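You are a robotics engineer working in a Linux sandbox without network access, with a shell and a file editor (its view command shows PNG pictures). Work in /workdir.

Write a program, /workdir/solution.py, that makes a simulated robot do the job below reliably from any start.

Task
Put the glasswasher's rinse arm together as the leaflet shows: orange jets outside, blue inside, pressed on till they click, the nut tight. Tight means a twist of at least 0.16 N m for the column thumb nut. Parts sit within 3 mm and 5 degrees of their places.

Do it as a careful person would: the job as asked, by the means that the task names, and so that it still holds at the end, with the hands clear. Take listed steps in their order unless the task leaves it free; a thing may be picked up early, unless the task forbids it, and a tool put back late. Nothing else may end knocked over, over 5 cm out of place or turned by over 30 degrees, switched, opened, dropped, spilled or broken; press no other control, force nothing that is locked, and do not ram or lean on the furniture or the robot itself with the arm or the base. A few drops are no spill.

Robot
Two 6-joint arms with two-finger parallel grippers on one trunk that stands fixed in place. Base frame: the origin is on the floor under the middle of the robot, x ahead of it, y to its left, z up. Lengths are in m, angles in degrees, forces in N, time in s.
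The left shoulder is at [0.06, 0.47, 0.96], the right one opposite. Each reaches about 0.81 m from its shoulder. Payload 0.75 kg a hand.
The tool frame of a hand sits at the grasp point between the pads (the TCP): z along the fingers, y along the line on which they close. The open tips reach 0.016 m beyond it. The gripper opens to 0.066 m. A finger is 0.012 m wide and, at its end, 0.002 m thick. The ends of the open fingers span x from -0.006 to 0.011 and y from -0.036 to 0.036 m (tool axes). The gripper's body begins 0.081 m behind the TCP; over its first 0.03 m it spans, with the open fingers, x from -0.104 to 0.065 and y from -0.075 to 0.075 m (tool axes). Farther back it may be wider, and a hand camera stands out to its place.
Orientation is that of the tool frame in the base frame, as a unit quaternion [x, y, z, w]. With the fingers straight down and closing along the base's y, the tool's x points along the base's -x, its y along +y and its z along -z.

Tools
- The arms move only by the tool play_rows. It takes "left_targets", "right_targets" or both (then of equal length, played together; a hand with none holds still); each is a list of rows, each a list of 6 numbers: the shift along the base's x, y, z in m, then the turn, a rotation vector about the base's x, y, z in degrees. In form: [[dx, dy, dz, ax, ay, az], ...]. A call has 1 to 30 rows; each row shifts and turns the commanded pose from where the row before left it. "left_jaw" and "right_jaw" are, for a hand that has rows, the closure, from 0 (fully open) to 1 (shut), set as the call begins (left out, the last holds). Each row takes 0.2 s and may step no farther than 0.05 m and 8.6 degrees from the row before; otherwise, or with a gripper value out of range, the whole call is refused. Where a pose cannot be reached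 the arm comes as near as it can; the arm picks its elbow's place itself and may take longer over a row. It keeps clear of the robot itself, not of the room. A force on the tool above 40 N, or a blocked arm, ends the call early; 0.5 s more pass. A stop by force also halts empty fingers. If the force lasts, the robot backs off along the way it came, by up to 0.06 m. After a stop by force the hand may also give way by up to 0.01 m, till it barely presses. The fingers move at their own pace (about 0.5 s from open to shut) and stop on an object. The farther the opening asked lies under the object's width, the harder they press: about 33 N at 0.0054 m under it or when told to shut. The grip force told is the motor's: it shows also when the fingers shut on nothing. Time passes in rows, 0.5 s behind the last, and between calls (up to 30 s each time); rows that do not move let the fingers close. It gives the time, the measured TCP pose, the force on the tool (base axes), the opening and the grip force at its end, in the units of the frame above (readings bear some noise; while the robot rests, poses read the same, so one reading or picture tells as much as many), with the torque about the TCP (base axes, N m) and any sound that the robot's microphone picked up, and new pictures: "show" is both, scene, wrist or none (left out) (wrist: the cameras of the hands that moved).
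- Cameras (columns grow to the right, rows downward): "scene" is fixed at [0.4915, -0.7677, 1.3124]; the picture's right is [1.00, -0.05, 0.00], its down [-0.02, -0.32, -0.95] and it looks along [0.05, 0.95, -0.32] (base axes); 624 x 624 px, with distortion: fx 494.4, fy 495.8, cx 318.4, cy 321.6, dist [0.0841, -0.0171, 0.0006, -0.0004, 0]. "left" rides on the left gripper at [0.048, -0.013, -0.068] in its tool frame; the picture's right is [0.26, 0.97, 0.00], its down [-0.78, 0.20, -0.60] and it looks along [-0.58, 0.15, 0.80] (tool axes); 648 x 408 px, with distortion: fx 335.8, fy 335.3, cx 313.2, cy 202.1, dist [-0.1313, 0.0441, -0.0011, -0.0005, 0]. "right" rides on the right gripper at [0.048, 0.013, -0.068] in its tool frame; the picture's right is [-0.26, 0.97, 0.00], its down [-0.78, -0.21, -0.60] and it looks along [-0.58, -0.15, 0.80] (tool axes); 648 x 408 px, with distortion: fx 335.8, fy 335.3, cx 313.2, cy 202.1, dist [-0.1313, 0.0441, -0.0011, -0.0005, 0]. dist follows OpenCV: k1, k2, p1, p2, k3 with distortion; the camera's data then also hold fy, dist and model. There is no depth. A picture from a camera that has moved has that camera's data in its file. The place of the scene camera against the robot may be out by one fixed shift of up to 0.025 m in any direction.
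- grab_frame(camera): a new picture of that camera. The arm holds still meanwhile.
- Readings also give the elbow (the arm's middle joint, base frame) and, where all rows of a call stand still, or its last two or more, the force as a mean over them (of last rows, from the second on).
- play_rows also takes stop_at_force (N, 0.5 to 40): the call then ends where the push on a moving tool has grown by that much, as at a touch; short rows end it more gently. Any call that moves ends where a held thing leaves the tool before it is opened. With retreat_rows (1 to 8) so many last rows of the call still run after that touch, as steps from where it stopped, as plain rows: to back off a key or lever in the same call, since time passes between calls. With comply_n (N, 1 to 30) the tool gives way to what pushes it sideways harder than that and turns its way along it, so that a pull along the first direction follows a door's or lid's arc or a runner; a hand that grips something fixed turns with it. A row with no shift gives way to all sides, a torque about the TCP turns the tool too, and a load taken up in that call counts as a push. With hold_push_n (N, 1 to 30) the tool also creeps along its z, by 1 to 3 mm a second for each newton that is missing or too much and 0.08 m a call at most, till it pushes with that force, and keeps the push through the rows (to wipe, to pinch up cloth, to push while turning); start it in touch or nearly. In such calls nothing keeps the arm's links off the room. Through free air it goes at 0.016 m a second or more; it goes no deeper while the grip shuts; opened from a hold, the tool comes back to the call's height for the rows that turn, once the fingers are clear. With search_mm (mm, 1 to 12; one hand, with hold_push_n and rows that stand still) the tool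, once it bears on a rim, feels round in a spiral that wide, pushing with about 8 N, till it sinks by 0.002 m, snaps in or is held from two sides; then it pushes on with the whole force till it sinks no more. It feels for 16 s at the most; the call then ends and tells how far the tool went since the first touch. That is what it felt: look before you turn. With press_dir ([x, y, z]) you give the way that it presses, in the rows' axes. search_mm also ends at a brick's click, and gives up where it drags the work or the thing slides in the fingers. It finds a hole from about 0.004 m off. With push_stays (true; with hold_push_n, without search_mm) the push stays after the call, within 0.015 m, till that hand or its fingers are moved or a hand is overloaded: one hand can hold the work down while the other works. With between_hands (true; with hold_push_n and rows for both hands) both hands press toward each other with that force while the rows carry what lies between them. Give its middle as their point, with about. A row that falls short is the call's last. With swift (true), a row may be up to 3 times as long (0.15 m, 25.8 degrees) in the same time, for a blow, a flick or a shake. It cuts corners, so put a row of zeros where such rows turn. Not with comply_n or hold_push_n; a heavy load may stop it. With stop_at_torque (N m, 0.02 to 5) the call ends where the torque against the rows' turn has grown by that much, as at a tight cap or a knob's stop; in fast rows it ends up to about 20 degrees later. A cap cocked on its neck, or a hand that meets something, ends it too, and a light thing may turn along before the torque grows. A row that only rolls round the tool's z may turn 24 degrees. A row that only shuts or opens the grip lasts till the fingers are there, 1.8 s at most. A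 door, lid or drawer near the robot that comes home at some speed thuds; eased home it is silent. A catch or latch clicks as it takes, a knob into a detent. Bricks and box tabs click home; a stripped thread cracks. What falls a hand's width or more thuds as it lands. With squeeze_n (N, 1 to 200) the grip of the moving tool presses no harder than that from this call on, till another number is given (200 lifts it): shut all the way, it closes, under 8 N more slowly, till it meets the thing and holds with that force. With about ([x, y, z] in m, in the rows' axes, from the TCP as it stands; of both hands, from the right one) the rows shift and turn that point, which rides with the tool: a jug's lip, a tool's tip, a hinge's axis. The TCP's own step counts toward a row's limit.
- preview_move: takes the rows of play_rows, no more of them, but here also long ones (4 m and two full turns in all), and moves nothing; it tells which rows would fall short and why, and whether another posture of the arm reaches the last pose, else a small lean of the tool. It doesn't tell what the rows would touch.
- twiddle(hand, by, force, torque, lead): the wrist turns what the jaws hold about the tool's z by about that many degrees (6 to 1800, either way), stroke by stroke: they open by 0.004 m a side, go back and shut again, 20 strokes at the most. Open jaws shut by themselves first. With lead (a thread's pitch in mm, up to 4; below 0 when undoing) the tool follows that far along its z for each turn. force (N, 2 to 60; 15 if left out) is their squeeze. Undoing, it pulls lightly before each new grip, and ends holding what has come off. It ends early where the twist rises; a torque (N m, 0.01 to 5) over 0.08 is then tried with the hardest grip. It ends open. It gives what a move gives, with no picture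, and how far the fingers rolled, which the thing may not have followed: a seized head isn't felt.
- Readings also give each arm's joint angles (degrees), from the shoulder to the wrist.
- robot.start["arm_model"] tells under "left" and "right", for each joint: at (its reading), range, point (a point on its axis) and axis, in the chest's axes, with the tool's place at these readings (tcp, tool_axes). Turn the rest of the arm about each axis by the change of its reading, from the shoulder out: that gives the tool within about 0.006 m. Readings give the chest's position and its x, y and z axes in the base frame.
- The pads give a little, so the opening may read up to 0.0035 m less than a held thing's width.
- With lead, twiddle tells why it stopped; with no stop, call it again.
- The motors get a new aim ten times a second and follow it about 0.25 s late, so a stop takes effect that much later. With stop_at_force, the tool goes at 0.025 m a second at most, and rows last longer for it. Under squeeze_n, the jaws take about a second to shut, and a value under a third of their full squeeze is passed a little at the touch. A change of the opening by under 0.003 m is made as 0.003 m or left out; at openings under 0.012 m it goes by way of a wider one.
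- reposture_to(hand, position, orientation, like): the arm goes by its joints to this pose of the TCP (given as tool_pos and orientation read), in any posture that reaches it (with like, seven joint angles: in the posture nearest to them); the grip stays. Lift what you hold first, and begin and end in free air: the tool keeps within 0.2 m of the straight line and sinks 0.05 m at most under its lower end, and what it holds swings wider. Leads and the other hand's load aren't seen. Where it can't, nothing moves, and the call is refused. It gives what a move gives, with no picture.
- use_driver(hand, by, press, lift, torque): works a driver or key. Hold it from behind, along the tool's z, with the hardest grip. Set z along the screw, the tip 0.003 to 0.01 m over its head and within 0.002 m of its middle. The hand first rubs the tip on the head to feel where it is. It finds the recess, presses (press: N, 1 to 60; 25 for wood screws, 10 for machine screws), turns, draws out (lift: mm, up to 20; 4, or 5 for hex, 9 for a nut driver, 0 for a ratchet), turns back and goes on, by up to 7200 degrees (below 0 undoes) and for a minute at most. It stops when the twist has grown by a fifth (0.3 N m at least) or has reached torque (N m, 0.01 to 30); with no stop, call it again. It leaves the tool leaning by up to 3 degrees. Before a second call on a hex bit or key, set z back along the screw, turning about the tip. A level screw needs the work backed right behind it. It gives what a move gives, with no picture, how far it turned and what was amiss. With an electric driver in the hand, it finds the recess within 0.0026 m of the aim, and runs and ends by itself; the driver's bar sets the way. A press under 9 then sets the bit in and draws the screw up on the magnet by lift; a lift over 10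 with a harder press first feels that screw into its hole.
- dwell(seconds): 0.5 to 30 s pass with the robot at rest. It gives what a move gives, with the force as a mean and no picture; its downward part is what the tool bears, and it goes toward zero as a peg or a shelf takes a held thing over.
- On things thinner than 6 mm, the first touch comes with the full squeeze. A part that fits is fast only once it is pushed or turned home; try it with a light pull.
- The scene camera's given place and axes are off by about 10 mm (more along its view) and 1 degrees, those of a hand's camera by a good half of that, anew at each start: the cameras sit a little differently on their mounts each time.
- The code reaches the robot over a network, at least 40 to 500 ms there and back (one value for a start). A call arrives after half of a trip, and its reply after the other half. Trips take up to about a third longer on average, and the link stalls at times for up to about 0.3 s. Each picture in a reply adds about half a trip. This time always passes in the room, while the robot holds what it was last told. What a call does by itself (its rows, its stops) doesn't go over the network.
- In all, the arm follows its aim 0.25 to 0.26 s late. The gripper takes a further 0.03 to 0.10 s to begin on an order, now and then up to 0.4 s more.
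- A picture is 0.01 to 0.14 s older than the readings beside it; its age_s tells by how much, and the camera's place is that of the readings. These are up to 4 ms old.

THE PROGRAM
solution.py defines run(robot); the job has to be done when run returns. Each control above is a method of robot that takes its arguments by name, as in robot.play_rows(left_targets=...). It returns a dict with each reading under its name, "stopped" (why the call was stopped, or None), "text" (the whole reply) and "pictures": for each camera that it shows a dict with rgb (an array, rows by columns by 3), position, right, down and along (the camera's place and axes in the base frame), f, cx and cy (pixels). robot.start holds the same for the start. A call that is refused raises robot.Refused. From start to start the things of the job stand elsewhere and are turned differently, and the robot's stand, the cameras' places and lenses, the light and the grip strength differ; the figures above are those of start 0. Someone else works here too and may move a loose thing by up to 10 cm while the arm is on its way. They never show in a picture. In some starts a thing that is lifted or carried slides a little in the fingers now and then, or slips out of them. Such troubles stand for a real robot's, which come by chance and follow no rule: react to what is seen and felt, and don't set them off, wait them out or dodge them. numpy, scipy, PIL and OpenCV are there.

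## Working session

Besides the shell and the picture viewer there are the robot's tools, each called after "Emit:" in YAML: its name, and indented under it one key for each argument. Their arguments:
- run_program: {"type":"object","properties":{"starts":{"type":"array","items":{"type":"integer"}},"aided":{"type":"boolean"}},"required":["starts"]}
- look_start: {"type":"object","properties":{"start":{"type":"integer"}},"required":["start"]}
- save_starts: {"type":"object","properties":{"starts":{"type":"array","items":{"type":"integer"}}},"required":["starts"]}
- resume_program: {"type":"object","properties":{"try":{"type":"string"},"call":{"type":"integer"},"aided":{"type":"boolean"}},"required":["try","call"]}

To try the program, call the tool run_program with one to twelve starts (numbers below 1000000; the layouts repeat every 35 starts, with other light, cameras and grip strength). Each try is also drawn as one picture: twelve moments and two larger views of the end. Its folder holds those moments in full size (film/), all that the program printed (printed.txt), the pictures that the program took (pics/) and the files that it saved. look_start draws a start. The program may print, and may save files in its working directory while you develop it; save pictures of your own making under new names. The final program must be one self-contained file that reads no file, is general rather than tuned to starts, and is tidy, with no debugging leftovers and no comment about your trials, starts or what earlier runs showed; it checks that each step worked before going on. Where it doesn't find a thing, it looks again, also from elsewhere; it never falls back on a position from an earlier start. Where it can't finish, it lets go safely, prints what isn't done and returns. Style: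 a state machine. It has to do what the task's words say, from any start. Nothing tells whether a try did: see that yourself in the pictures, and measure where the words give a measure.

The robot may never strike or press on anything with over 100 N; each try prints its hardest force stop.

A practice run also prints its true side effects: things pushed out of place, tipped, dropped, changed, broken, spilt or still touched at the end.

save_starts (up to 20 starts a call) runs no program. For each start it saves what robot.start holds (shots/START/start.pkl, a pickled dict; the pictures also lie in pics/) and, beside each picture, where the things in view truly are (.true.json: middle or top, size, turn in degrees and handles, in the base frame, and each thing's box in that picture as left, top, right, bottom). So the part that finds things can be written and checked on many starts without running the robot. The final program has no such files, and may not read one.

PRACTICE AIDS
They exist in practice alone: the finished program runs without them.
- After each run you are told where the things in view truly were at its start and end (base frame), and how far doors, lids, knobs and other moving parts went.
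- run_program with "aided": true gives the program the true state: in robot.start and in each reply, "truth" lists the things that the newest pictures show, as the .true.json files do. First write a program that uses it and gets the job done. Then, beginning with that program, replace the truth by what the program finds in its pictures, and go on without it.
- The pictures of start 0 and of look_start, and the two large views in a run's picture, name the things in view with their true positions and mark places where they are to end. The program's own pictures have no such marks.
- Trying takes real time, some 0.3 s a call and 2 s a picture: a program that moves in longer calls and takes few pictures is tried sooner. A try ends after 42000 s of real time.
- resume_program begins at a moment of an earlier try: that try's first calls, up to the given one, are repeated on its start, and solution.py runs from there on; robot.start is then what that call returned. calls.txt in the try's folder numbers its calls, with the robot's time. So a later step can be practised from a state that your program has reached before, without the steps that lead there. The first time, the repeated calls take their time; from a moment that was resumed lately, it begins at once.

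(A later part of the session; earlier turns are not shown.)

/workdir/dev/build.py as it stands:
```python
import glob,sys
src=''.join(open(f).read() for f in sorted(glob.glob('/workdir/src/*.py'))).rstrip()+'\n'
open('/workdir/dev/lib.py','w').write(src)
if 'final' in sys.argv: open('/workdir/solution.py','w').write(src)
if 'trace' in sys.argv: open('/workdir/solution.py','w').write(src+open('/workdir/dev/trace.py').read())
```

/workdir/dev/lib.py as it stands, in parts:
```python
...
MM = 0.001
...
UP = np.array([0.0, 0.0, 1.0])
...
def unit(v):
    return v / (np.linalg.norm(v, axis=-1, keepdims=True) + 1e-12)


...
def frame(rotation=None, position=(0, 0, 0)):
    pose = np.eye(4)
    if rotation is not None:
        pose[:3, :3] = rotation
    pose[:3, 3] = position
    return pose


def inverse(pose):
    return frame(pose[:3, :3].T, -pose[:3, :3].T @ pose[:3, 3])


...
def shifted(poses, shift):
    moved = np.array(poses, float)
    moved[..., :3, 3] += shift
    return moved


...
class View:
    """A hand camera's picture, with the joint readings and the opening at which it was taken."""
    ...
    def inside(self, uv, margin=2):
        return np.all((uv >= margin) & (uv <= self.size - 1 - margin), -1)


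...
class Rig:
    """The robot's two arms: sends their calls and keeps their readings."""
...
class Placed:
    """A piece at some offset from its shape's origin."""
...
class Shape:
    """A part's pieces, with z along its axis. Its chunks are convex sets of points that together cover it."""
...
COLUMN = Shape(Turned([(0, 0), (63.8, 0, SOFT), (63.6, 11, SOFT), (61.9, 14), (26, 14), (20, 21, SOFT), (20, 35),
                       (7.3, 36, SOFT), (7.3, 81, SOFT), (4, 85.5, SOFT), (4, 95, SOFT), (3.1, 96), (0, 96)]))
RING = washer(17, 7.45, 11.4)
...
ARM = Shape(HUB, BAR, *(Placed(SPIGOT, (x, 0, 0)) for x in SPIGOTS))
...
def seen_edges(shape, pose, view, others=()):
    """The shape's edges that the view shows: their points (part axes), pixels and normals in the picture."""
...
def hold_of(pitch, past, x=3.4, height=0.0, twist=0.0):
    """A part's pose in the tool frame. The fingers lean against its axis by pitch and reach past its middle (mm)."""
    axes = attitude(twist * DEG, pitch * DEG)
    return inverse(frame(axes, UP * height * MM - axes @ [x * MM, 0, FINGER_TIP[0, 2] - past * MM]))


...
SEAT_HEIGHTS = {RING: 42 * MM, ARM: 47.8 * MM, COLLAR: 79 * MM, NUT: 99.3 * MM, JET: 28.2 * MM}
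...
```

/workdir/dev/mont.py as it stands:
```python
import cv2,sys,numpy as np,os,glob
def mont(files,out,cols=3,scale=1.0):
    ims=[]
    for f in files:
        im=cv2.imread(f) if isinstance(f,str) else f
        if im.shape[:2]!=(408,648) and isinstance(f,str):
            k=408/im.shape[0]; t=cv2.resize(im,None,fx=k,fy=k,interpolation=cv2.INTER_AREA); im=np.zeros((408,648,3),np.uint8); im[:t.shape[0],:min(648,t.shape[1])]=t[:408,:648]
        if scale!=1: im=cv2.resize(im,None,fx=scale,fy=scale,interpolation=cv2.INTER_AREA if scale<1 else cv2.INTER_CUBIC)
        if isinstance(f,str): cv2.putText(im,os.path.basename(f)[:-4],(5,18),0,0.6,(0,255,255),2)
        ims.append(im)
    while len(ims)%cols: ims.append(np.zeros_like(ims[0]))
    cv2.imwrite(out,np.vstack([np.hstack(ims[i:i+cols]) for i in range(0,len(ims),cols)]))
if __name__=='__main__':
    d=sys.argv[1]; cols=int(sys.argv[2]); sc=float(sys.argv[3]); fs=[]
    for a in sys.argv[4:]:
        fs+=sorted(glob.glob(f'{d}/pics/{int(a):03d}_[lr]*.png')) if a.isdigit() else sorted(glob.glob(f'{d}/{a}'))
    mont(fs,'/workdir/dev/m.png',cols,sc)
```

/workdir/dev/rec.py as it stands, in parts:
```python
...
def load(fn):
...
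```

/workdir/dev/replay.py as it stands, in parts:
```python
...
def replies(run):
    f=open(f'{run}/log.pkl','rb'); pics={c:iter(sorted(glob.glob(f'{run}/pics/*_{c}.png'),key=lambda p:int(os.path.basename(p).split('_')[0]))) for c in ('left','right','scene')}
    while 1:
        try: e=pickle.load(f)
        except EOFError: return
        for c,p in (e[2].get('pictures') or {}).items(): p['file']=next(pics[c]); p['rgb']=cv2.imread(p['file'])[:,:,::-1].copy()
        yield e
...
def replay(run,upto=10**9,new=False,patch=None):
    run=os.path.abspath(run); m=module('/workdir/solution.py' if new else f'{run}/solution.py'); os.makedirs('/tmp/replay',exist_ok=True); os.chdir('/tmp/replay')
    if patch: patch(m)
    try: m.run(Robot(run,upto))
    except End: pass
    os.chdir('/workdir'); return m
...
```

View /workdir/dev/m.png

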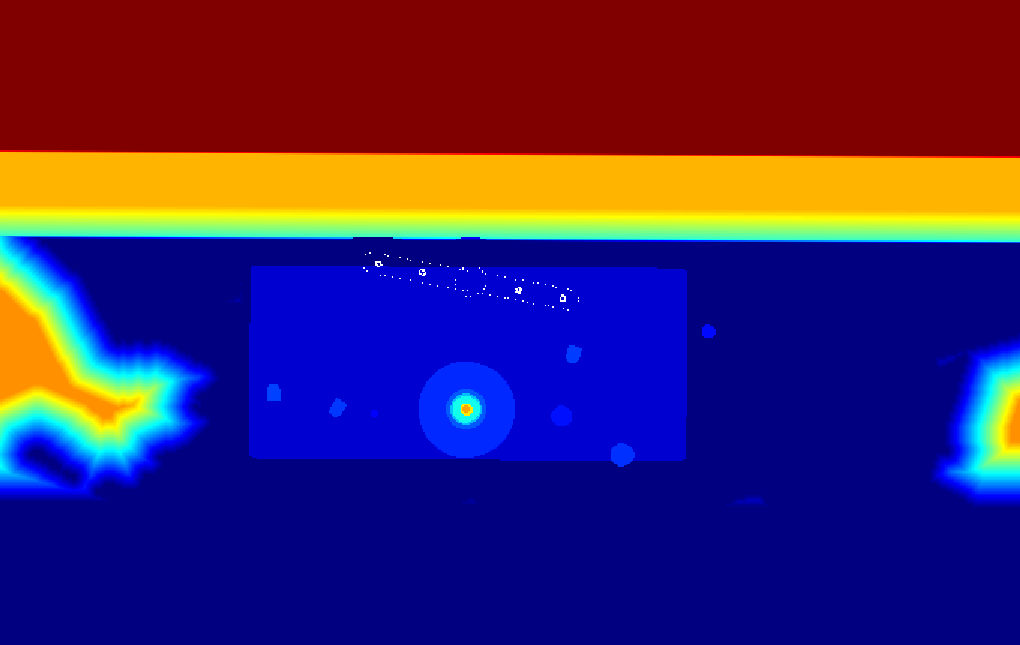

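```bash
cd /workdir && for s in 8 21; do echo "### $s"; grep -v "^  [0-9]" runs/021_start$s/log.txt | awk '/== pick rinse arm/{on=1} on' | head -36 | cut -c1-175; done
```

```text
### 8
== pick rinse arm t=169 cpu=36
     PICK right cost 14.8 hold p38 at [611 -106 912] yaw 30 pitch 34 open 58 q[33 43 53 -0 51 6] seat None
     near [610.1 -105.8 911.3] t6.5 d [-1.4 -0.1 -1.1 -0.2 2.2 0.0] s0.73 n216   TRUE [610 -117 924] y-130 t6
     settled [0.6 -1.5 -4.7]
     settled [0.5 -0.4 0.9]
     held [12.6 0.1 20.7] p36.6 ay0.1 taken [13.9 -0.0 21.4] p37.5 s0.69 n143 [597.4 -116.6 944.1] t5.4   TRUE [597 -128 958] y-130 t5
== carry rinse arm t=194 cpu=40
     PLACE right cost 12.6 hold p37 at [397 82 960] yaw 25 pitch 37 open 58 q[65 43 46 -27 66 50] seat col
== thread_on rinse arm t=194 cpu=40
     held [12.5 0.2 20.7] p36.2 ay-0.0 taken [13.9 -0.0 21.4] p37.5 s0.65 n143 [412.2 43.2 1020.2] t1.0   TRUE [414 35 1035] y-136 t1
     assembly False [396.5 82.2 911.9] t0.2 [397.1 82.2 912.4] y-0.0 s0.70 n35   TRUE [399 75 960] y-32 t0 
== find_seat rinse arm t=198 cpu=41
     assembly True [397.2 82.1 912.4] t0.1 [397.2 82.2 912.4] y-0.0 s0.76 n330   TRUE [399 75 960] y-32 t0 
== replan rinse arm t=207 cpu=41
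== carry rinse arm t=207 cpu=45
     PLACE right cost 14.5 hold p36 at [397 82 960] yaw 25 pitch 36 open 58 q[65 44 45 -26 67 49] seat col
== thread_on rinse arm t=207 cpu=45
     held [13.2 0.1 20.5] p36.4 ay-0.1 taken [13.9 -0.0 21.4] p37.5 s0.43 n142 [414.5 42.4 1022.9] t1.2   TRUE [416 34 1038] y-139 t1
     assembly False [396.8 81.9 911.7] t0.2 [397.2 82.2 912.4] y-0.0 s0.68 n28   TRUE [399 75 960] y-32 t0 
== find_seat rinse arm t=220 cpu=46
     assembly True [397.2 82.3 912.5] t0.1 [397.2 82.5 912.5] y-0.0 s0.75 n332   TRUE [399 75 960] y-32 t0 
== replan rinse arm t=228 cpu=46
== carry rinse arm t=228 cpu=50
     PLACE right cost 14.9 hold p36 at [397 82 960] yaw 25 pitch 36 open 58 q[65 44 44 -27 67 50] seat col
== thread_on rinse arm t=228 cpu=50
     held [13.2 0.1 20.6] p36.4 ay-0.1 taken [13.9 -0.0 21.4] p37.5 s0.44 n142 [413.8 44.3 1023.8] t0.9   TRUE [415 36 1038] y-140 t1
     assembly False [396.9 82.1 911.8] t0.2 [397.2 82.5 912.5] y-0.0 s0.66 n25   TRUE [399 75 960] y-32 t0 
== find_seat rinse arm t=241 cpu=50
     assembly True [397.5 82.0 912.6] t0.1 [397.4 82.1 912.6] y-0.0 s0.75 n331   TRUE [399 75 960] y-32 t0 
== replan rinse arm t=249 cpu=51
!! SETBACK the rinse arm does not line up with its seat
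== recover rinse arm t=249 cpu=51
== carry rinse arm t=252 cpu=51
     PLACE right cost 14.7 hold p36 at [397 82 960] yaw 25 pitch 36 open 58 q[65 44 45 -27 67 49] seat col
== thread_on rinse arm t=252 cpu=51
     held [11.9 0.4 27.9] p28.8 ay-0.7 taken [11.9 0.4 27.9] p28.8 s0.40 n140 [418.3 43.8 1021.3] t7.4   TRUE [418 34 1036] y-141 t1
### 21
== pick rinse arm t=124 cpu=30
     PICK left cost 1.6 hold p7 at [546 193 913] yaw -70 pitch 8 open 58 q[-27 40 52 -8 80 41] seat None
     near [546.1 194.2 912.8] t0.0 d [0.4 1.1 0.2 0.0 0.0 -0.2] s0.74 n229   TRUE [551 191 925] y-90 t0
     settled [-1.1 -0.0 -1.5]
     settled [-0.4 -0.1 -1.0]
     held [5.4 -0.0 23.4] p7.4 ay0.1 taken [5.3 0.0 23.0] p7.3 s0.62 n163 [542.6 195.7 965.9] t0.3   TRUE [547 192 979] y-90 t0
== carry rinse arm t=141 cpu=34
     PLACE left cost 1.5 hold p7 at [385 209 960] yaw -115 pitch 7 open 58 q[-35 11 91 -10 75 80] seat col
== thread_on rinse arm t=141 cpu=34
     held [5.5 -0.1 23.2] p7.4 ay0.2 taken [5.3 0.0 23.0] p7.3 s0.60 n162 [413.8 173.5 1028.4] t0.4   TRUE [418 170 1041] y-135 t0
     assembly False [384.0 210.0 912.1] t0.0 [384.7 209.3 912.3] y0.0 s0.80 n24   TRUE [389 208 960] y92 t0 
== find_seat rinse arm t=144 cpu=35
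     assembly True [384.1 208.2 911.6] t0.2 [383.8 208.2 911.6] y0.0 s0.77 n306   TRUE [389 208 960] y92 t0 
== replan rinse arm t=155 cpu=35
== carry rinse arm t=155 cpu=38
     PLACE left cost 1.5 hold p7 at [384 208 959] yaw -55 pitch 7 open 58 q[-37 8 95 -5 68 16] seat col
== thread_on rinse arm t=155 cpu=38
     held [5.4 -0.1 23.2] p7.4 ay0.2 taken [5.3 0.0 23.0] p7.3 s0.63 n163 [430.9 216.2 1027.5] t0.1   TRUE [436 213 1040] y-75 t0
     assembly False [384.4 209.3 912.0] t0.0 [383.8 208.2 911.6] y0.0 s0.80 n21   TRUE [389 208 960] y92 t0 
== find_seat rinse arm t=168 cpu=38
     assembly True [384.2 208.2 911.7] t0.1 [384.2 208.0 911.7] y0.0 s0.74 n318   TRUE [389 208 960] y92 t0 
== replan rinse arm t=176 cpu=38
== carry rinse arm t=176 cpu=42
     PLACE left cost 1.5 hold p7 at [384 208 960] yaw -55 pitch 7 open 58 q[-37 8 95 -5 68 17] seat col
== thread_on rinse arm t=176 cpu=42
     held [5.4 -0.0 23.3] p7.4 ay0.1 taken [5.3 0.0 23.0] p7.3 s0.63 n163 [428.8 214.1 1025.1] t0.5   TRUE [434 211 1038] y-75 t1
     assembly False [384.5 209.5 912.0] t0.0 [384.2 208.0 911.7] y0.0 s0.80 n24   TRUE [389 208 960] y92 t0 
== find_seat rinse arm t=189 cpu=42
     assembly True [384.0 208.1 911.7] t0.1 [384.0 207.9 911.7] y0.0 s0.74 n317   TRUE [389 208 960] y92 t0 
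== replan rinse arm t=197 cpu=43
!! SETBACK the rinse arm does not line up with its seat
== recover rinse arm t=197 cpu=43
== carry rinse arm t=200 cpu=43
     PLACE left cost 1.5 hold p7 at [384 208 960] yaw -56 pitch 7 open 58 q[-37 8 95 -5 68 17] seat col
== thread_on rinse arm t=200 cpu=43
     held [6.0 -0.1 25.8] p8.7 ay-0.1 taken [6.0 -0.1 25.8] p8.7 s0.39 n163 [429.8 218.2 1020.1] t2.0   TRUE [435 215 1033] y-71 t1
```

```bash
cd /workdir && for s in 20 26; do echo "### $s"; grep -m1 -B14 -A3 "out of reach" runs/021_start$s/log.txt | cut -c1-175; done; echo "### 3";  grep -m1 -B14 -A3 "missed the thumb" runs/021_start3/log.txt | cut -c1-175; for s in 26 35; do echo "### $s"; grep -m1 -B5 -A5 "ring is not where" runs/021_start$s/log.txt | cut -c1-175; done
```

```text
### 20
  218 373s r glide     r4 [449.7 -106.4 940.4] F[3 3 6] w14.6   
  219 374s r glide     r1 [450.0 -106.5 934.0] F[4 5 4] w14.6   
  220 374s r glide     r1 [449.9 -106.8 931.5] F[9 10 12] w14.6   
     lowered [0.0 -0.6 -0.9] of [3.0 -1.5]
  221 376s r set_jaws  r3 [449.6 -106.9 929.9] F[0 1 4] w35.7   
  222 377s r release   r4 [448.2 -106.3 957.5] F[-1 0 -7] w35.7   
== look_closely orange jet t=377 cpu=52
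  223 381s r park      r14 [298.1 -470.2 1157.9] F[8 1 6] w35.7   
  224 386s l travel    r22 [407.7 -72.9 995.8] F[-11 20 -4] w65.9   
     find orange jet True [447.5 -107.3 919.4] t90.0 h150 s0.83 c0.75   TRUE [451 -106 920] y60 t90
== pick orange jet t=386 cpu=52
     PICK left cost 8.2 hold p-52 at [448 -107 919] yaw -30 pitch 38 open 32 q[-63 59 26 25 64 -37] seat None
  225 388s l travel    r5 [429.1 -95.8 972.9] F[-10 21 -4] w31.9   
     near [449.3 -108.6 917.4] t90.0 d [1.7 -1.3 -2.0 0.0 0.0 0.7] s0.84 n61   TRUE [451 -106 920] y60 t90
!! SETBACK a pose is out of reach of the left hand
== recover orange jet t=388 cpu=52
  226 389s l draw_off  r2 [430.6 -96.4 973.4] F[-1 0 2] w43.9   
  227 390s l draw_off  r3 [427.4 -94.7 1043.3] F[11 -23 3] w43.9   
### 26
== set_nut thumb nut t=520 cpu=56
  262 523s l travel    r10 [453.5 209.0 1044.5] F[2 -1 5] w29.0   
     held [1.0 0.0 9.5] p-0.9 ay-0.0 taken [0.8 -0.0 10.6] p0.1 s0.69 n50 [454.0 207.9 1035.0] t0.3   TRUE [449 212 1036] y58 t2
     assembly True [467.3 181.4 912.7] t0.2 [467.4 181.7 912.7] y41.4 s0.67 n373   TRUE [462 187 960] y-118 t0   TRUE [462 187 973] y-138 t0
  263 525s l glide     r3 [466.7 183.5 1038.1] F[-14 10 -7] w29.0   
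  264 526s l glide     r2 [467.5 182.2 1032.2] F[2 -1 4] w29.0   
  265 527s l settle    r2 [467.0 182.5 1029.1] F[4 -3 4] w29.0   
     settled [0.1 -0.2 -1.6]
  266 528s l glide     r2 [466.6 182.5 1023.6] F[16 -11 7] w29.0   
  267 529s l glide     r1 [466.5 182.6 1023.6] F[13 -10 10] w29.0   
     lowered [-0.4 -0.1 2.1] of [2.0 -2.0 -5.0]
  268 533s l roll      r16 [466.8 184.2 1024.4] F[-10 8 -6] w29.0 q6 160 tau -0.013   
  269 534s l relax     r2 [466.7 184.2 1026.0] F[-12 8 -6] w29.0   
  270 535s l glide     r2 [467.3 183.5 1033.8] F[-14 10 -7] w29.0   
!! SETBACK a pose is out of reach of the left hand
== recover thumb nut t=535 cpu=56
  271 536s l draw_off  r2 [467.4 183.5 1070.6] F[-16 12 -10] w29.0   
  272 537s l take_command r0 [467.8 183.2 1070.8] F[-16 12 -10] w29.0   
### 3
== pick thumb nut t=369 cpu=47
     PICK right cost 32.1 hold p-15 at [449 -207 907] yaw 90 pitch -15 open 46 q[40 33 70 -12 86 -45] seat None
  207 372s r travel    r3 [450.0 -194.7 966.6] F[2 3 5] w45.6   
     near [448.6 -207.4 907.4] t0.0 d [-0.1 -0.1 0.5 -0.0 0.0 -0.0] s0.80 n71   TRUE [449 -207 907] y30 t0
  208 373s r glide     r4 [449.9 -198.8 927.0] F[1 3 5] w45.6   
  209 374s r settle    r2 [448.3 -201.9 921.8] F[7 6 4] w45.6   
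  210 375s r settle    r2 [448.2 -202.0 921.7] F[3 3 -0] w45.6   
  211 376s r settle    r2 [448.3 -202.5 921.6] F[6 5 -0] w45.6   
  212 377s r settle    r2 [449.1 -201.0 921.1] F[11 10 -0] w45.6   
     settled [0.4 0.4 -4.9]
  213 378s r glide     r1 [450.0 -201.2 917.5] F[3 2 5] w45.6   
  214 379s r settle    r2 [448.9 -200.7 916.5] F[2 1 4] w45.6   
     settled [0.3 0.6 -0.4]
  215 380s r set_jaws  r3 [447.3 -200.6 916.2] F[-2 -2 3] w0.0   
!! SETBACK the fingers missed the thumb nut
== recover thumb nut t=380 cpu=47
  216 381s r draw_off  r2 [447.4 -200.7 916.2] F[-2 -2 4] w11.9   
  217 383s r draw_off  r6 [447.5 -202.7 1015.9] F[-10 -9 -7] w11.9   
### 26
     find white ring True [572.0 384.2 918.5] t0.0 h0 s0.92 c0.93   TRUE [565 391 918] y-163 t0
== pick white ring t=64 cpu=30
     PICK left cost 0.5 hold p-0 at [572 384 918] yaw 30 pitch -0 open 50 q[-10 36 61 3 86 -36] seat None
  14 65s l travel    r3 [574.8 385.5 985.3] F[-17 4 -3] w50.1   
     near [572.0 384.2 921.5] t0.0 d [0.0 0.0 3.0 0.0 0.0 0.0] s0.00 n97   TRUE [503 403 918] y-176 t0
!! SETBACK the white ring is not where it was
== recover white ring t=65 cpu=31
  15 67s l draw_off  r2 [575.2 385.0 985.4] F[-12 2 -2] w62.0   
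  16 68s l draw_off  r2 [575.6 384.6 1019.8] F[-20 4 -7] w62.0   
  17 69s l take_command r0 [575.7 384.5 1019.6] F[-15 3 -5] w62.0   
== choose white ring t=69 cpu=31
### 35
     find white ring True [538.1 308.2 917.7] t0.0 h0 s0.86 c0.96   TRUE [540 311 918] y12 t0
== pick white ring t=64 cpu=33
     PICK left cost 0.5 hold p-15 at [538 308 918] yaw 60 pitch -15 open 50 q[-12 36 63 -15 86 -70] seat None
  14 67s l travel    r4 [543.3 316.0 982.5] F[-21 4 -5] w50.0   
     near [532.2 302.4 917.7] t0.0 d [-5.9 -5.8 -0.0 -0.0 0.0 0.0] s0.11 n91   TRUE [556 280 918] y12 t0
!! SETBACK the white ring is not where it was
== recover white ring t=67 cpu=33
  15 70s l draw_off  r2 [544.0 315.7 982.0] F[11 -2 4] w62.0   
  16 71s l draw_off  r2 [544.1 317.5 1021.9] F[-22 5 -7] w62.0   
  17 72s l take_command r0 [544.6 317.4 1022.5] F[-23 4 -8] w62.0   
== choose white ring t=72 cpu=33
```

```bash
cd /workdir && ls runs/021_start21/fit | head -40 | tr '\n' ' '; grep -n -m1 -A4 "== thread_on rinse arm" runs/021_start21/log.txt | cut -c1-100; python - <<'E'
import sys; sys.path.insert(0,'dev')
import replay,cv2,numpy as np
ims=[]
for run,ts in (('021_start21',(144,168,)),('021_start8',(198,220))):
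    for e in replay.replies('runs/'+run):
        if e[2].get('pictures') and any(abs(e[2]['clock']-t)<0.8 for t in ts):
            ims+= [p['rgb'][:,:,::-1] for p in e[2]['pictures'].values()]
print(len(ims))
cv2.imwrite('dev/m.png',np.vstack([np.hstack(ims[:2]),np.hstack(ims[2:4])]))
E
```

```text
012_find.jpg 013_near.jpg 024_find.jpg 025_find.jpg 026_near.jpg 038_held.jpg 039_asm.jpg 039_held.jpg 051_asm.jpg 051_placering.jpg 052_find.jpg 053_near.jpg 060_held.jpg 061_asm.jpg 061_held.jpg 063_asm.jpg 065_asm.jpg 065_held.jpg 067_asm.jpg 069_asm.jpg 069_held.jpg 071_asm.jpg 075_asm.jpg 075_held.jpg 077_asm.jpg 079_asm.jpg 079_held.jpg 081_asm.jpg 083_asm.jpg 083_held.jpg 085_asm.jpg 089_held.jpg 095_find.jpg 096_near.jpg 107_held.jpg 108_asm.jpg 108_held.jpg 118_asm.jpg 118_placearm.jpg 119_find.jpg 119:== thread_on rinse arm t=141 cpu=34
120-  61 144s l travel    r8 [412.9 171.2 1052.1] F[12 -10 2] w40.5   
121-     held [5.5 -0.1 23.2] p7.4 ay0.2 taken [5.3 0.0 23.0] p7.3 s0.60 n162 [413.8 173.5 1028.4] t
122-     assembly False [384.0 210.0 912.1] t0.0 [384.7 209.3 912.3] y0.0 s0.80 n24   TRUE [389 208 
123-== find_seat rinse arm t=144 cpu=35
4
```

View /workdir/dev/m.png

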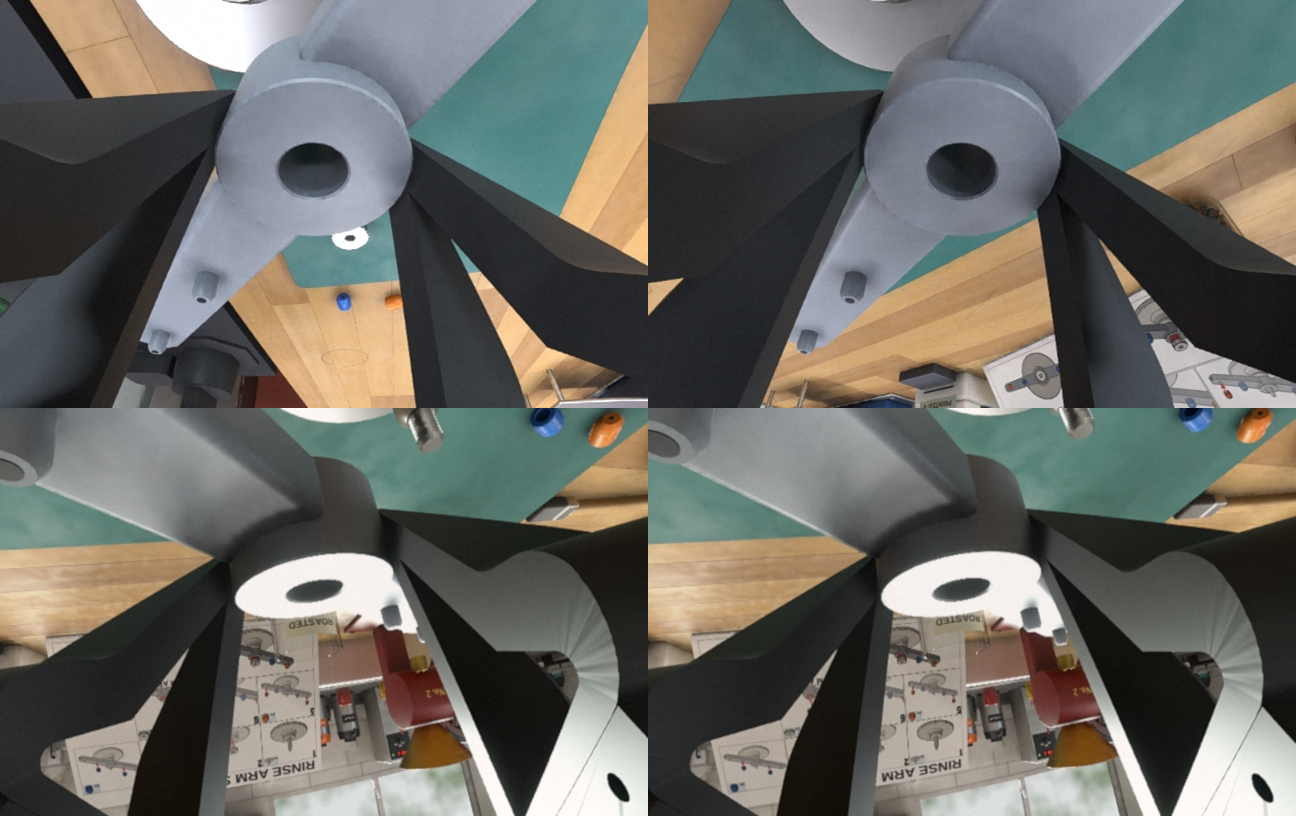

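```bash
cd /workdir && grep -E "held|SETB" runs/021_start21/log.txt | sed -n 3,16p | cut -c1-170; echo; grep -E "held|SETB|lowered|stirred" runs/021_start8/log.txt | sed -n 5,24p | cut -c1-170; ls runs/021_start8/fit | grep held | head -12 | tr '\n' ' '; python dev/mont.py runs/021_start21 4 0.8 'fit/069_held.jpg' 'fit/075_held.jpg' 'fit/079_held.jpg' 'fit/089_held.jpg' '../021_start8/fit/08*_held.jpg' '../021_start8/fit/09*_held.jpg'
```

```text
     held [5.4 -0.0 23.4] p7.4 ay0.1 taken [5.3 0.0 23.0] p7.3 s0.62 n163 [542.6 195.7 965.9] t0.3   TRUE [547 192 979] y-90 t0
     held [5.5 -0.1 23.2] p7.4 ay0.2 taken [5.3 0.0 23.0] p7.3 s0.60 n162 [413.8 173.5 1028.4] t0.4   TRUE [418 170 1041] y-135 t0
     held [5.4 -0.1 23.2] p7.4 ay0.2 taken [5.3 0.0 23.0] p7.3 s0.63 n163 [430.9 216.2 1027.5] t0.1   TRUE [436 213 1040] y-75 t0
     held [5.4 -0.0 23.3] p7.4 ay0.1 taken [5.3 0.0 23.0] p7.3 s0.63 n163 [428.8 214.1 1025.1] t0.5   TRUE [434 211 1038] y-75 t1
!! SETBACK the rinse arm does not line up with its seat
     held [6.0 -0.1 25.8] p8.7 ay-0.1 taken [6.0 -0.1 25.8] p8.7 s0.39 n163 [429.8 218.2 1020.1] t2.0   TRUE [435 215 1033] y-71 t1
     held [6.3 -0.0 28.0] p8.2 ay0.2 taken [6.0 -0.1 25.8] p8.7 s0.41 n168 [429.9 219.3 1023.7] t0.8   TRUE [435 216 1037] y-71 t1
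     held [7.0 -0.0 35.2] p8.3 ay0.5 taken [7.0 -0.0 35.2] p8.3 s0.42 n173 [428.5 215.0 1018.6] t0.7   TRUE [433 212 1031] y-71 t1
!! SETBACK the rinse arm does not line up with its seat
     held [7.2 -0.1 35.1] p8.4 ay0.7 taken [7.0 -0.0 35.2] p8.3 s0.38 n173 [450.7 127.8 962.1] t0.2   TRUE [456 126 975] y4 t2
     held [0.6 -0.1 23.3] p-7.6 ay0.0 taken [0.1 0.0 22.7] p-7.8 s0.62 n149 [457.6 133.4 966.8] t0.4   TRUE [462 131 980] y3 t0
     held [0.6 -0.0 23.3] p-7.7 ay-0.0 taken [0.1 0.0 22.7] p-7.8 s0.63 n150 [366.6 251.0 1029.9] t0.5   TRUE [371 249 1042] y30 t0
     held [4.2 0.0 9.8] p-52.1 ay0.1 taken [3.9 0.0 10.2] p-52.5 s0.83 n39 [423.8 368.6 967.2] t89.5   TRUE [429 366 967] y-151 t90
     held [4.4 -0.0 9.5] p-51.9 ay-0.0 taken [3.9 0.0 10.2] p-52.5 s0.77 n39 [307.7 142.5 1015.0] t0.4   TRUE [313 141 1014] y-135 t1

     stirred 2.2 [0.8 -0.7 1.0]
     lowered [0.3 -0.7 -0.3] of [52.7 44.7 36.7 28.7 20.7 12.7 4.7 -1.0]
     held [12.6 0.1 20.7] p36.6 ay0.1 taken [13.9 -0.0 21.4] p37.5 s0.69 n143 [597.4 -116.6 944.1] t5.4   TRUE [597 -128 958] y-130 t5
     held [12.5 0.2 20.7] p36.2 ay-0.0 taken [13.9 -0.0 21.4] p37.5 s0.65 n143 [412.2 43.2 1020.2] t1.0   TRUE [414 35 1035] y-136 t1
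     held [13.2 0.1 20.5] p36.4 ay-0.1 taken [13.9 -0.0 21.4] p37.5 s0.43 n142 [414.5 42.4 1022.9] t1.2   TRUE [416 34 1038] y-139 t1
     held [13.2 0.1 20.6] p36.4 ay-0.1 taken [13.9 -0.0 21.4] p37.5 s0.44 n142 [413.8 44.3 1023.8] t0.9   TRUE [415 36 1038] y-140 t1
!! SETBACK the rinse arm does not line up with its seat
     held [11.9 0.4 27.9] p28.8 ay-0.7 taken [11.9 0.4 27.9] p28.8 s0.40 n140 [418.3 43.8 1021.3] t7.4   TRUE [418 34 1036] y-141 t1
     held [12.7 0.4 27.9] p29.3 ay-0.7 taken [11.9 0.4 27.9] p28.8 s0.38 n136 [377.7 -25.4 956.2] t1.1   TRUE [377 -32 972] y-36 t7
     lowered [2.6 -1.1 0.6] of [3.0 -1.5]
     held [-2.0 -0.3 20.7] p-23.1 ay-0.5 taken [-1.2 -0.0 19.7] p-22.3 s0.68 n119 [363.5 -7.3 960.7] t1.6   TRUE [363 -15 973] y-35 t1
     held [-1.9 -0.4 20.6] p-22.9 ay-0.6 taken [-1.2 -0.0 19.7] p-22.3 s0.72 n119 [355.7 58.0 1024.1] t0.5   TRUE [357 51 1036] y-31 t2
     stirred 1.2 [2.1 -0.7 11.3]
     stirred 2.2 [2.4 -0.6 11.5]
     lowered [2.7 -0.9 26.2] of [41.2 33.2 25.2 17.2 9.2 -1.0]
!! SETBACK the rinse arm caught on the stud
     held [-3.6 -0.2 19.9] p-31.6 ay0.5 taken [-3.6 -0.2 19.9] p-31.6 s0.68 n111 [444.7 191.0 962.8] t8.2   TRUE [450 182 976] y-14 t10
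     lowered [0.3 -1.7 1.4] of [3.0 -1.5]
     held [-2.7 -0.3 21.9] p-23.2 ay-0.4 taken [-2.2 -0.0 20.9] p-22.6 s0.68 n120 [444.3 190.8 965.3] t1.7   TRUE [448 182 978] y-15 t0
     held [-2.6 -0.3 21.7] p-23.1 ay-0.5 taken [-2.2 -0.0 20.9] p-22.6 s0.72 n120 [355.0 55.6 1030.4] t0.6   TRUE [356 49 1042] y-32 t2
051_held.jpg 052_held.jpg 085_held.jpg 086_held.jpg 090_held.jpg 094_held.jpg 100_held.jpg 104_held.jpg 126_held.jpg 127_held.jpg 141_held.jpg 156_held.jpg 
```

View /workdir/dev/m.png

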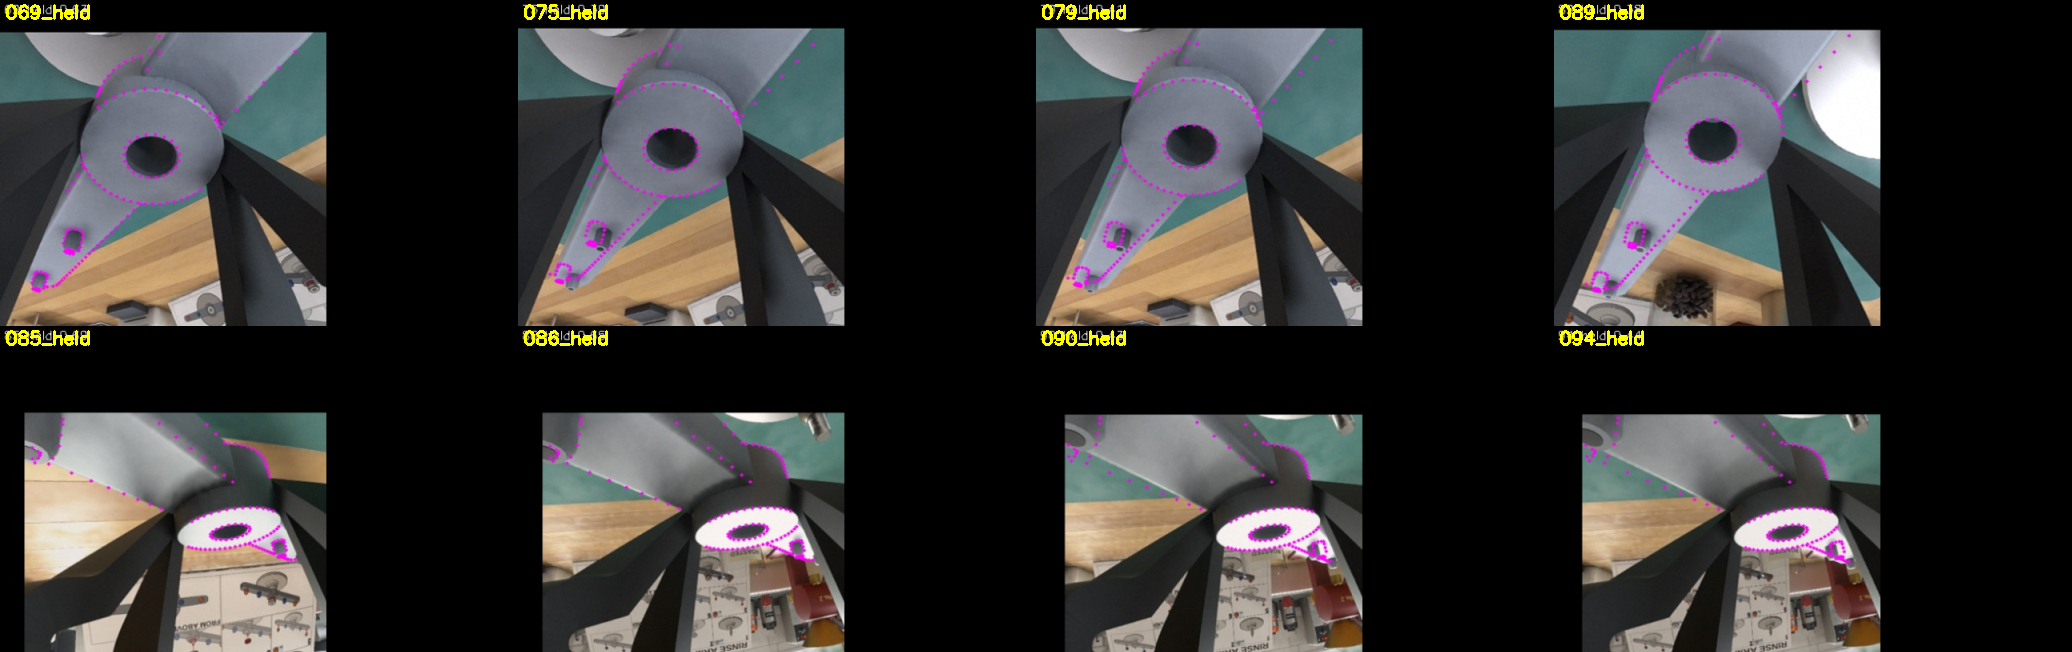

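```bash
cd /workdir && sed -n 1,75p runs/021_start32/log.txt | grep -v " survey " | cut -c1-150 | awk '/look_closely white/{exit} {print}'
```

```text
  1 1s l take_command r0 [268.9 106.8 1130.0] F[2 -3 4] w66.0   
  2 2s r take_command r0 [271.1 -100.7 1128.1] F[4 8 7] w66.0   
calib (1.1821261383508717, 859) [0.2 -0.0 -0.1 -0.6 -1.1 -1.1 -0.1 -0.4 -1.3 -7.7 -4.8 -4.6 -0.2 -0.1 0.3] [-1.5 -0.4 0.4 3.4 -0.9 1.7 0.1 0.4 -0.5 1.
     find rinse arm True [535.9 240.1 911.6] t0.0 h87 s0.81 c0.90   TRUE [532 241 925] y-93 t0
     find column True [337.3 129.6 910.0] t10.2 h179 s0.64 c0.97   TRUE [325 130 958] y-152 t10
     find white ring True [338.1 335.1 913.5] t31.4 h179 s0.89 c0.97   TRUE [334 336 914] y-102 t32
     find red collar True [461.7 143.3 916.1] t0.0 h0 s0.88 c0.86   TRUE [458 144 917] y124 t0
     find blue jet True [472.6 261.2 918.9] t90.0 h-106 s0.81 c0.99   TRUE [468 262 920] y165 t90
     find blue jet True [436.9 -136.1 918.5] t90.0 h-180 s0.77 c0.98   TRUE [434 -137 920] y91 t90
     find orange jet True [453.2 383.7 919.4] t90.0 h66 s0.84 c0.76   TRUE [449 384 920] y156 t90
     find orange jet True [359.4 -139.6 919.0] t90.0 h46 s0.80 c0.65   TRUE [357 -141 920] y138 t90
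     find thumb nut True [413.1 -44.9 918.2] t0.0 h0 s0.70 c0.79   TRUE [410 -46 919] y99 t0
== choose  t=29 cpu=29
== stand_column column t=29 cpu=29
  11 60s r park      r6 [296.9 -470.9 1159.7] F[7 0 5] w66.0   
  12 64s l travel    r19 [375.5 168.5 1027.1] F[13 -10 3] w66.0   
     find column True [337.7 130.1 910.0] t10.5 h-178 s0.68 c0.91   TRUE [325 130 958] y-152 t10
  13 68s l travel    r9 [328.4 130.8 996.7] F[9 -12 2] w66.0   
     near [337.4 129.8 909.5] t10.6 d [-0.3 -0.3 -0.4 -0.3 -0.1 -0.3] s0.82 n218   TRUE [325 130 958] y-152 t10
  14 69s l glide     r4 [328.0 129.5 955.1] F[1 -1 4] w66.0   
     settled [-0.5 -0.3 1.4]
  15 71s l glide     r3 [327.1 129.2 946.0] F[-0 -1 4] w66.0   
  16 72s l settle    r2 [328.0 129.8 944.7] F[-2 2 4] w66.0   
     settled [-0.5 0.1 -0.0]
  17 74s l set_jaws  r3 [328.1 129.8 944.5] F[-3 4 2] w48.6   
  18 77s l glide     r10 [366.3 102.4 946.3] F[-19 20 2] w49.0   
  19 78s l settle    r2 [376.5 96.7 946.8] F[-20 19 2] w48.3   
  20 79s l settle    r2 [379.0 95.7 947.1] F[-3 -2 12] w47.9   
  21 80s l settle    r2 [378.9 95.9 947.2] F[-0 -7 10] w47.9   
     settled [0.3 -4.3 -0.2]
  22 82s l relax     r2 [378.8 95.9 947.2] F[0 0 3] w47.9   
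  23 83s l set_jaws  r3 [378.8 95.9 947.2] F[-2 3 0] w66.0   
  24 85s l release   r5 [379.3 95.2 1004.8] F[1 -2 -6] w66.0   
== stand_column column t=85 cpu=30
  25 92s l travel    r29 [328.0 97.6 1030.3] F[-0 -1 3] w66.0   
     find column True [374.9 95.8 911.7] t0.0 h-147 s0.75 c0.95   TRUE [371 96 960] y-153 t0
== choose column t=92 cpu=30
```

```bash
cd /workdir && cp -r src src_021 && python dev/build.py && cat > dev/tlook.py <<'E'
import sys; sys.path.insert(0,'/workdir/dev')
from lib import *
import pickle
start=pickle.load(open('shots/0/start.pkl','rb'))
class R: pass
r=R(); r.start=start; rig=Rig(r); hand=rig.hands['left']
stack=Shape(*COLUMN.pieces,Placed(RING.pieces[0],UP*0.042))
def score(hold,tool,width):
    v=View(hand,start['pictures']['left']) if not hasattr(score,'v') else score.v; score.v=v
    if v.opening!=width: v.opening=width; v.__dict__.pop('hidden',None)
    v.tool=tool; v.camera=tool@hand.mount
    pts,uv,n=seen_edges(stack,frame(),v,[(ARM,tool@hold)])
    ok=v.inside(uv,25)
    return (ok&(pts[:,2]>0.08)).sum(),(ok&(pts[:,2]>0.03)&(pts[:,2]<0.08)).sum(),(ok&(pts[:,2]<0.03)).sum()
seat=frame(None,UP*SEAT_HEIGHTS[ARM]); slide_=0.0482
for p in (-22.5,-7.5,7.5,22.5,37.5):
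    res={}
    for a in range(-50,41,10):
        for s in (-60,-50,-40,40,50,60):
            vals=[]
            for t in (-20,0,20):
                hold=hold_of(p,7.7,height=16,twist=t); tool=seat@inverse(hold)
                T=shifted(tool,UP*(slide_+0.02)-a*MM*unit(tool[:3,0]*[1,1,0])+s*MM*tool[:3,1])
                vals.append(score(hold,T,0.041))
            vals=np.array(vals); res[a,s]=(min(np.sqrt(vals[:,0])*1.5+np.sqrt(vals[:,1])+np.sqrt(vals[:,2])),vals.min(0))
    print(p,[(k,round(v[0],1),*map(int,v[1])) for k,v in sorted(res.items(),key=lambda kv:-kv[1][0])[:7]])
    print('    s=40:',[(a,round(res[a,40][0])) for a in range(-50,41,10)],' s=50',[(a,round(res[a,50][0])) for a in range(-50,41,10)])
E
python dev/tlook.py | sed 's/np.float64//g'
```

```text
-22.5 [((20, 60), (29.1), 29, 160, 69), ((20, 50), (28.5), 31, 165, 54), ((10, 60), (27.3), 30, 128, 56), ((30, 50), (27.1), 30, 142, 48), ((30, 40), (26.9), 31, 119, 52), ((10, 50), (26.8), 30, 125, 49), ((30, 60), (26.4), 17, 140, 66)]
    s=40: [(-50, 8), (-40, 7), (-30, 8), (-20, 11), (-10, 15), (0, 22), (10, 26), (20, 26), (30, 27), (40, 19)]  s=50 [(-50, 8), (-40, 9), (-30, 7), (-20, 13), (-10, 19), (0, 24), (10, 27), (20, 29), (30, 27), (40, 19)]
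-7.5 [((-10, 60), (28.5), 29, 153, 65), ((0, 50), (27.4), 30, 148, 44), ((0, 60), (27.2), 29, 147, 47), ((-10, 50), (26.5), 24, 142, 52), ((10, 60), (25.2), 29, 111, 42), ((0, 40), (25.1), 29, 113, 41), ((10, 50), (24.9), 29, 109, 36)]
    s=40: [(-50, 9), (-40, 13), (-30, 15), (-20, 17), (-10, 21), (0, 25), (10, 23), (20, 21), (30, 15), (40, 9)]  s=50 [(-50, 11), (-40, 15), (-30, 16), (-20, 20), (-10, 26), (0, 27), (10, 25), (20, 21), (30, 16), (40, 10)]
7.5 [((-30, 60), (25.0), 19, 150, 39), ((-20, 60), (24.1), 29, 127, 22), ((-20, 50), (23.0), 29, 117, 17), ((-10, 60), (22.5), 29, 94, 22), ((-40, 60), (21.8), 2, 137, 63), ((-20, 40), (21.3), 17, 95, 25), ((-30, 50), (21.1), 6, 139, 29)]
    s=40: [(-50, 15), (-40, 16), (-30, 18), (-20, 21), (-10, 19), (0, 17), (10, 15), (20, 9), (30, 4), (40, 3)]  s=50 [(-50, 17), (-40, 19), (-30, 21), (-20, 23), (-10, 20), (0, 19), (10, 16), (20, 4), (30, 4), (40, 3)]
22.5 [((-50, 60), (24.6), 17, 125, 47), ((-40, 60), (22.5), 26, 84, 31), ((-40, 50), (20.8), 20, 74, 27), ((-50, 50), (20.7), 6, 101, 45), ((-30, 60), (20.2), 27, 55, 25), ((-30, 50), (19.9), 28, 48, 23), ((-30, 40), (18.9), 26, 33, 24)]
    s=40: [(-50, 18), (-40, 18), (-30, 19), (-20, 17), (-10, 14), (0, 11), (10, 6), (20, 1), (30, 0), (40, 0)]  s=50 [(-50, 21), (-40, 21), (-30, 20), (-20, 18), (-10, 15), (0, 12), (10, 4), (20, 1), (30, 0), (40, 0)]
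37.5 [((-50, 60), (16.8), 28, 22, 17), ((-50, 50), (15.6), 26, 12, 18), ((-50, -60), (14.8), 10, 6, 57), ((-40, 60), (14.6), 28, 10, 12), ((-40, 50), (14.1), 28, 6, 13), ((-50, 40), (13.1), 22, 3, 18), ((-30, 60), (13.0), 28, 5, 7)]
    s=40: [(-50, 13), (-40, 11), (-30, 9), (-20, 6), (-10, 2), (0, 0), (10, 0), (20, 0), (30, 0), (40, 0)]  s=50 [(-50, 16), (-40, 14), (-30, 12), (-20, 7), (-10, 6), (0, 2), (10, 0), (20, 0), (30, 0), (40, 0)]
```

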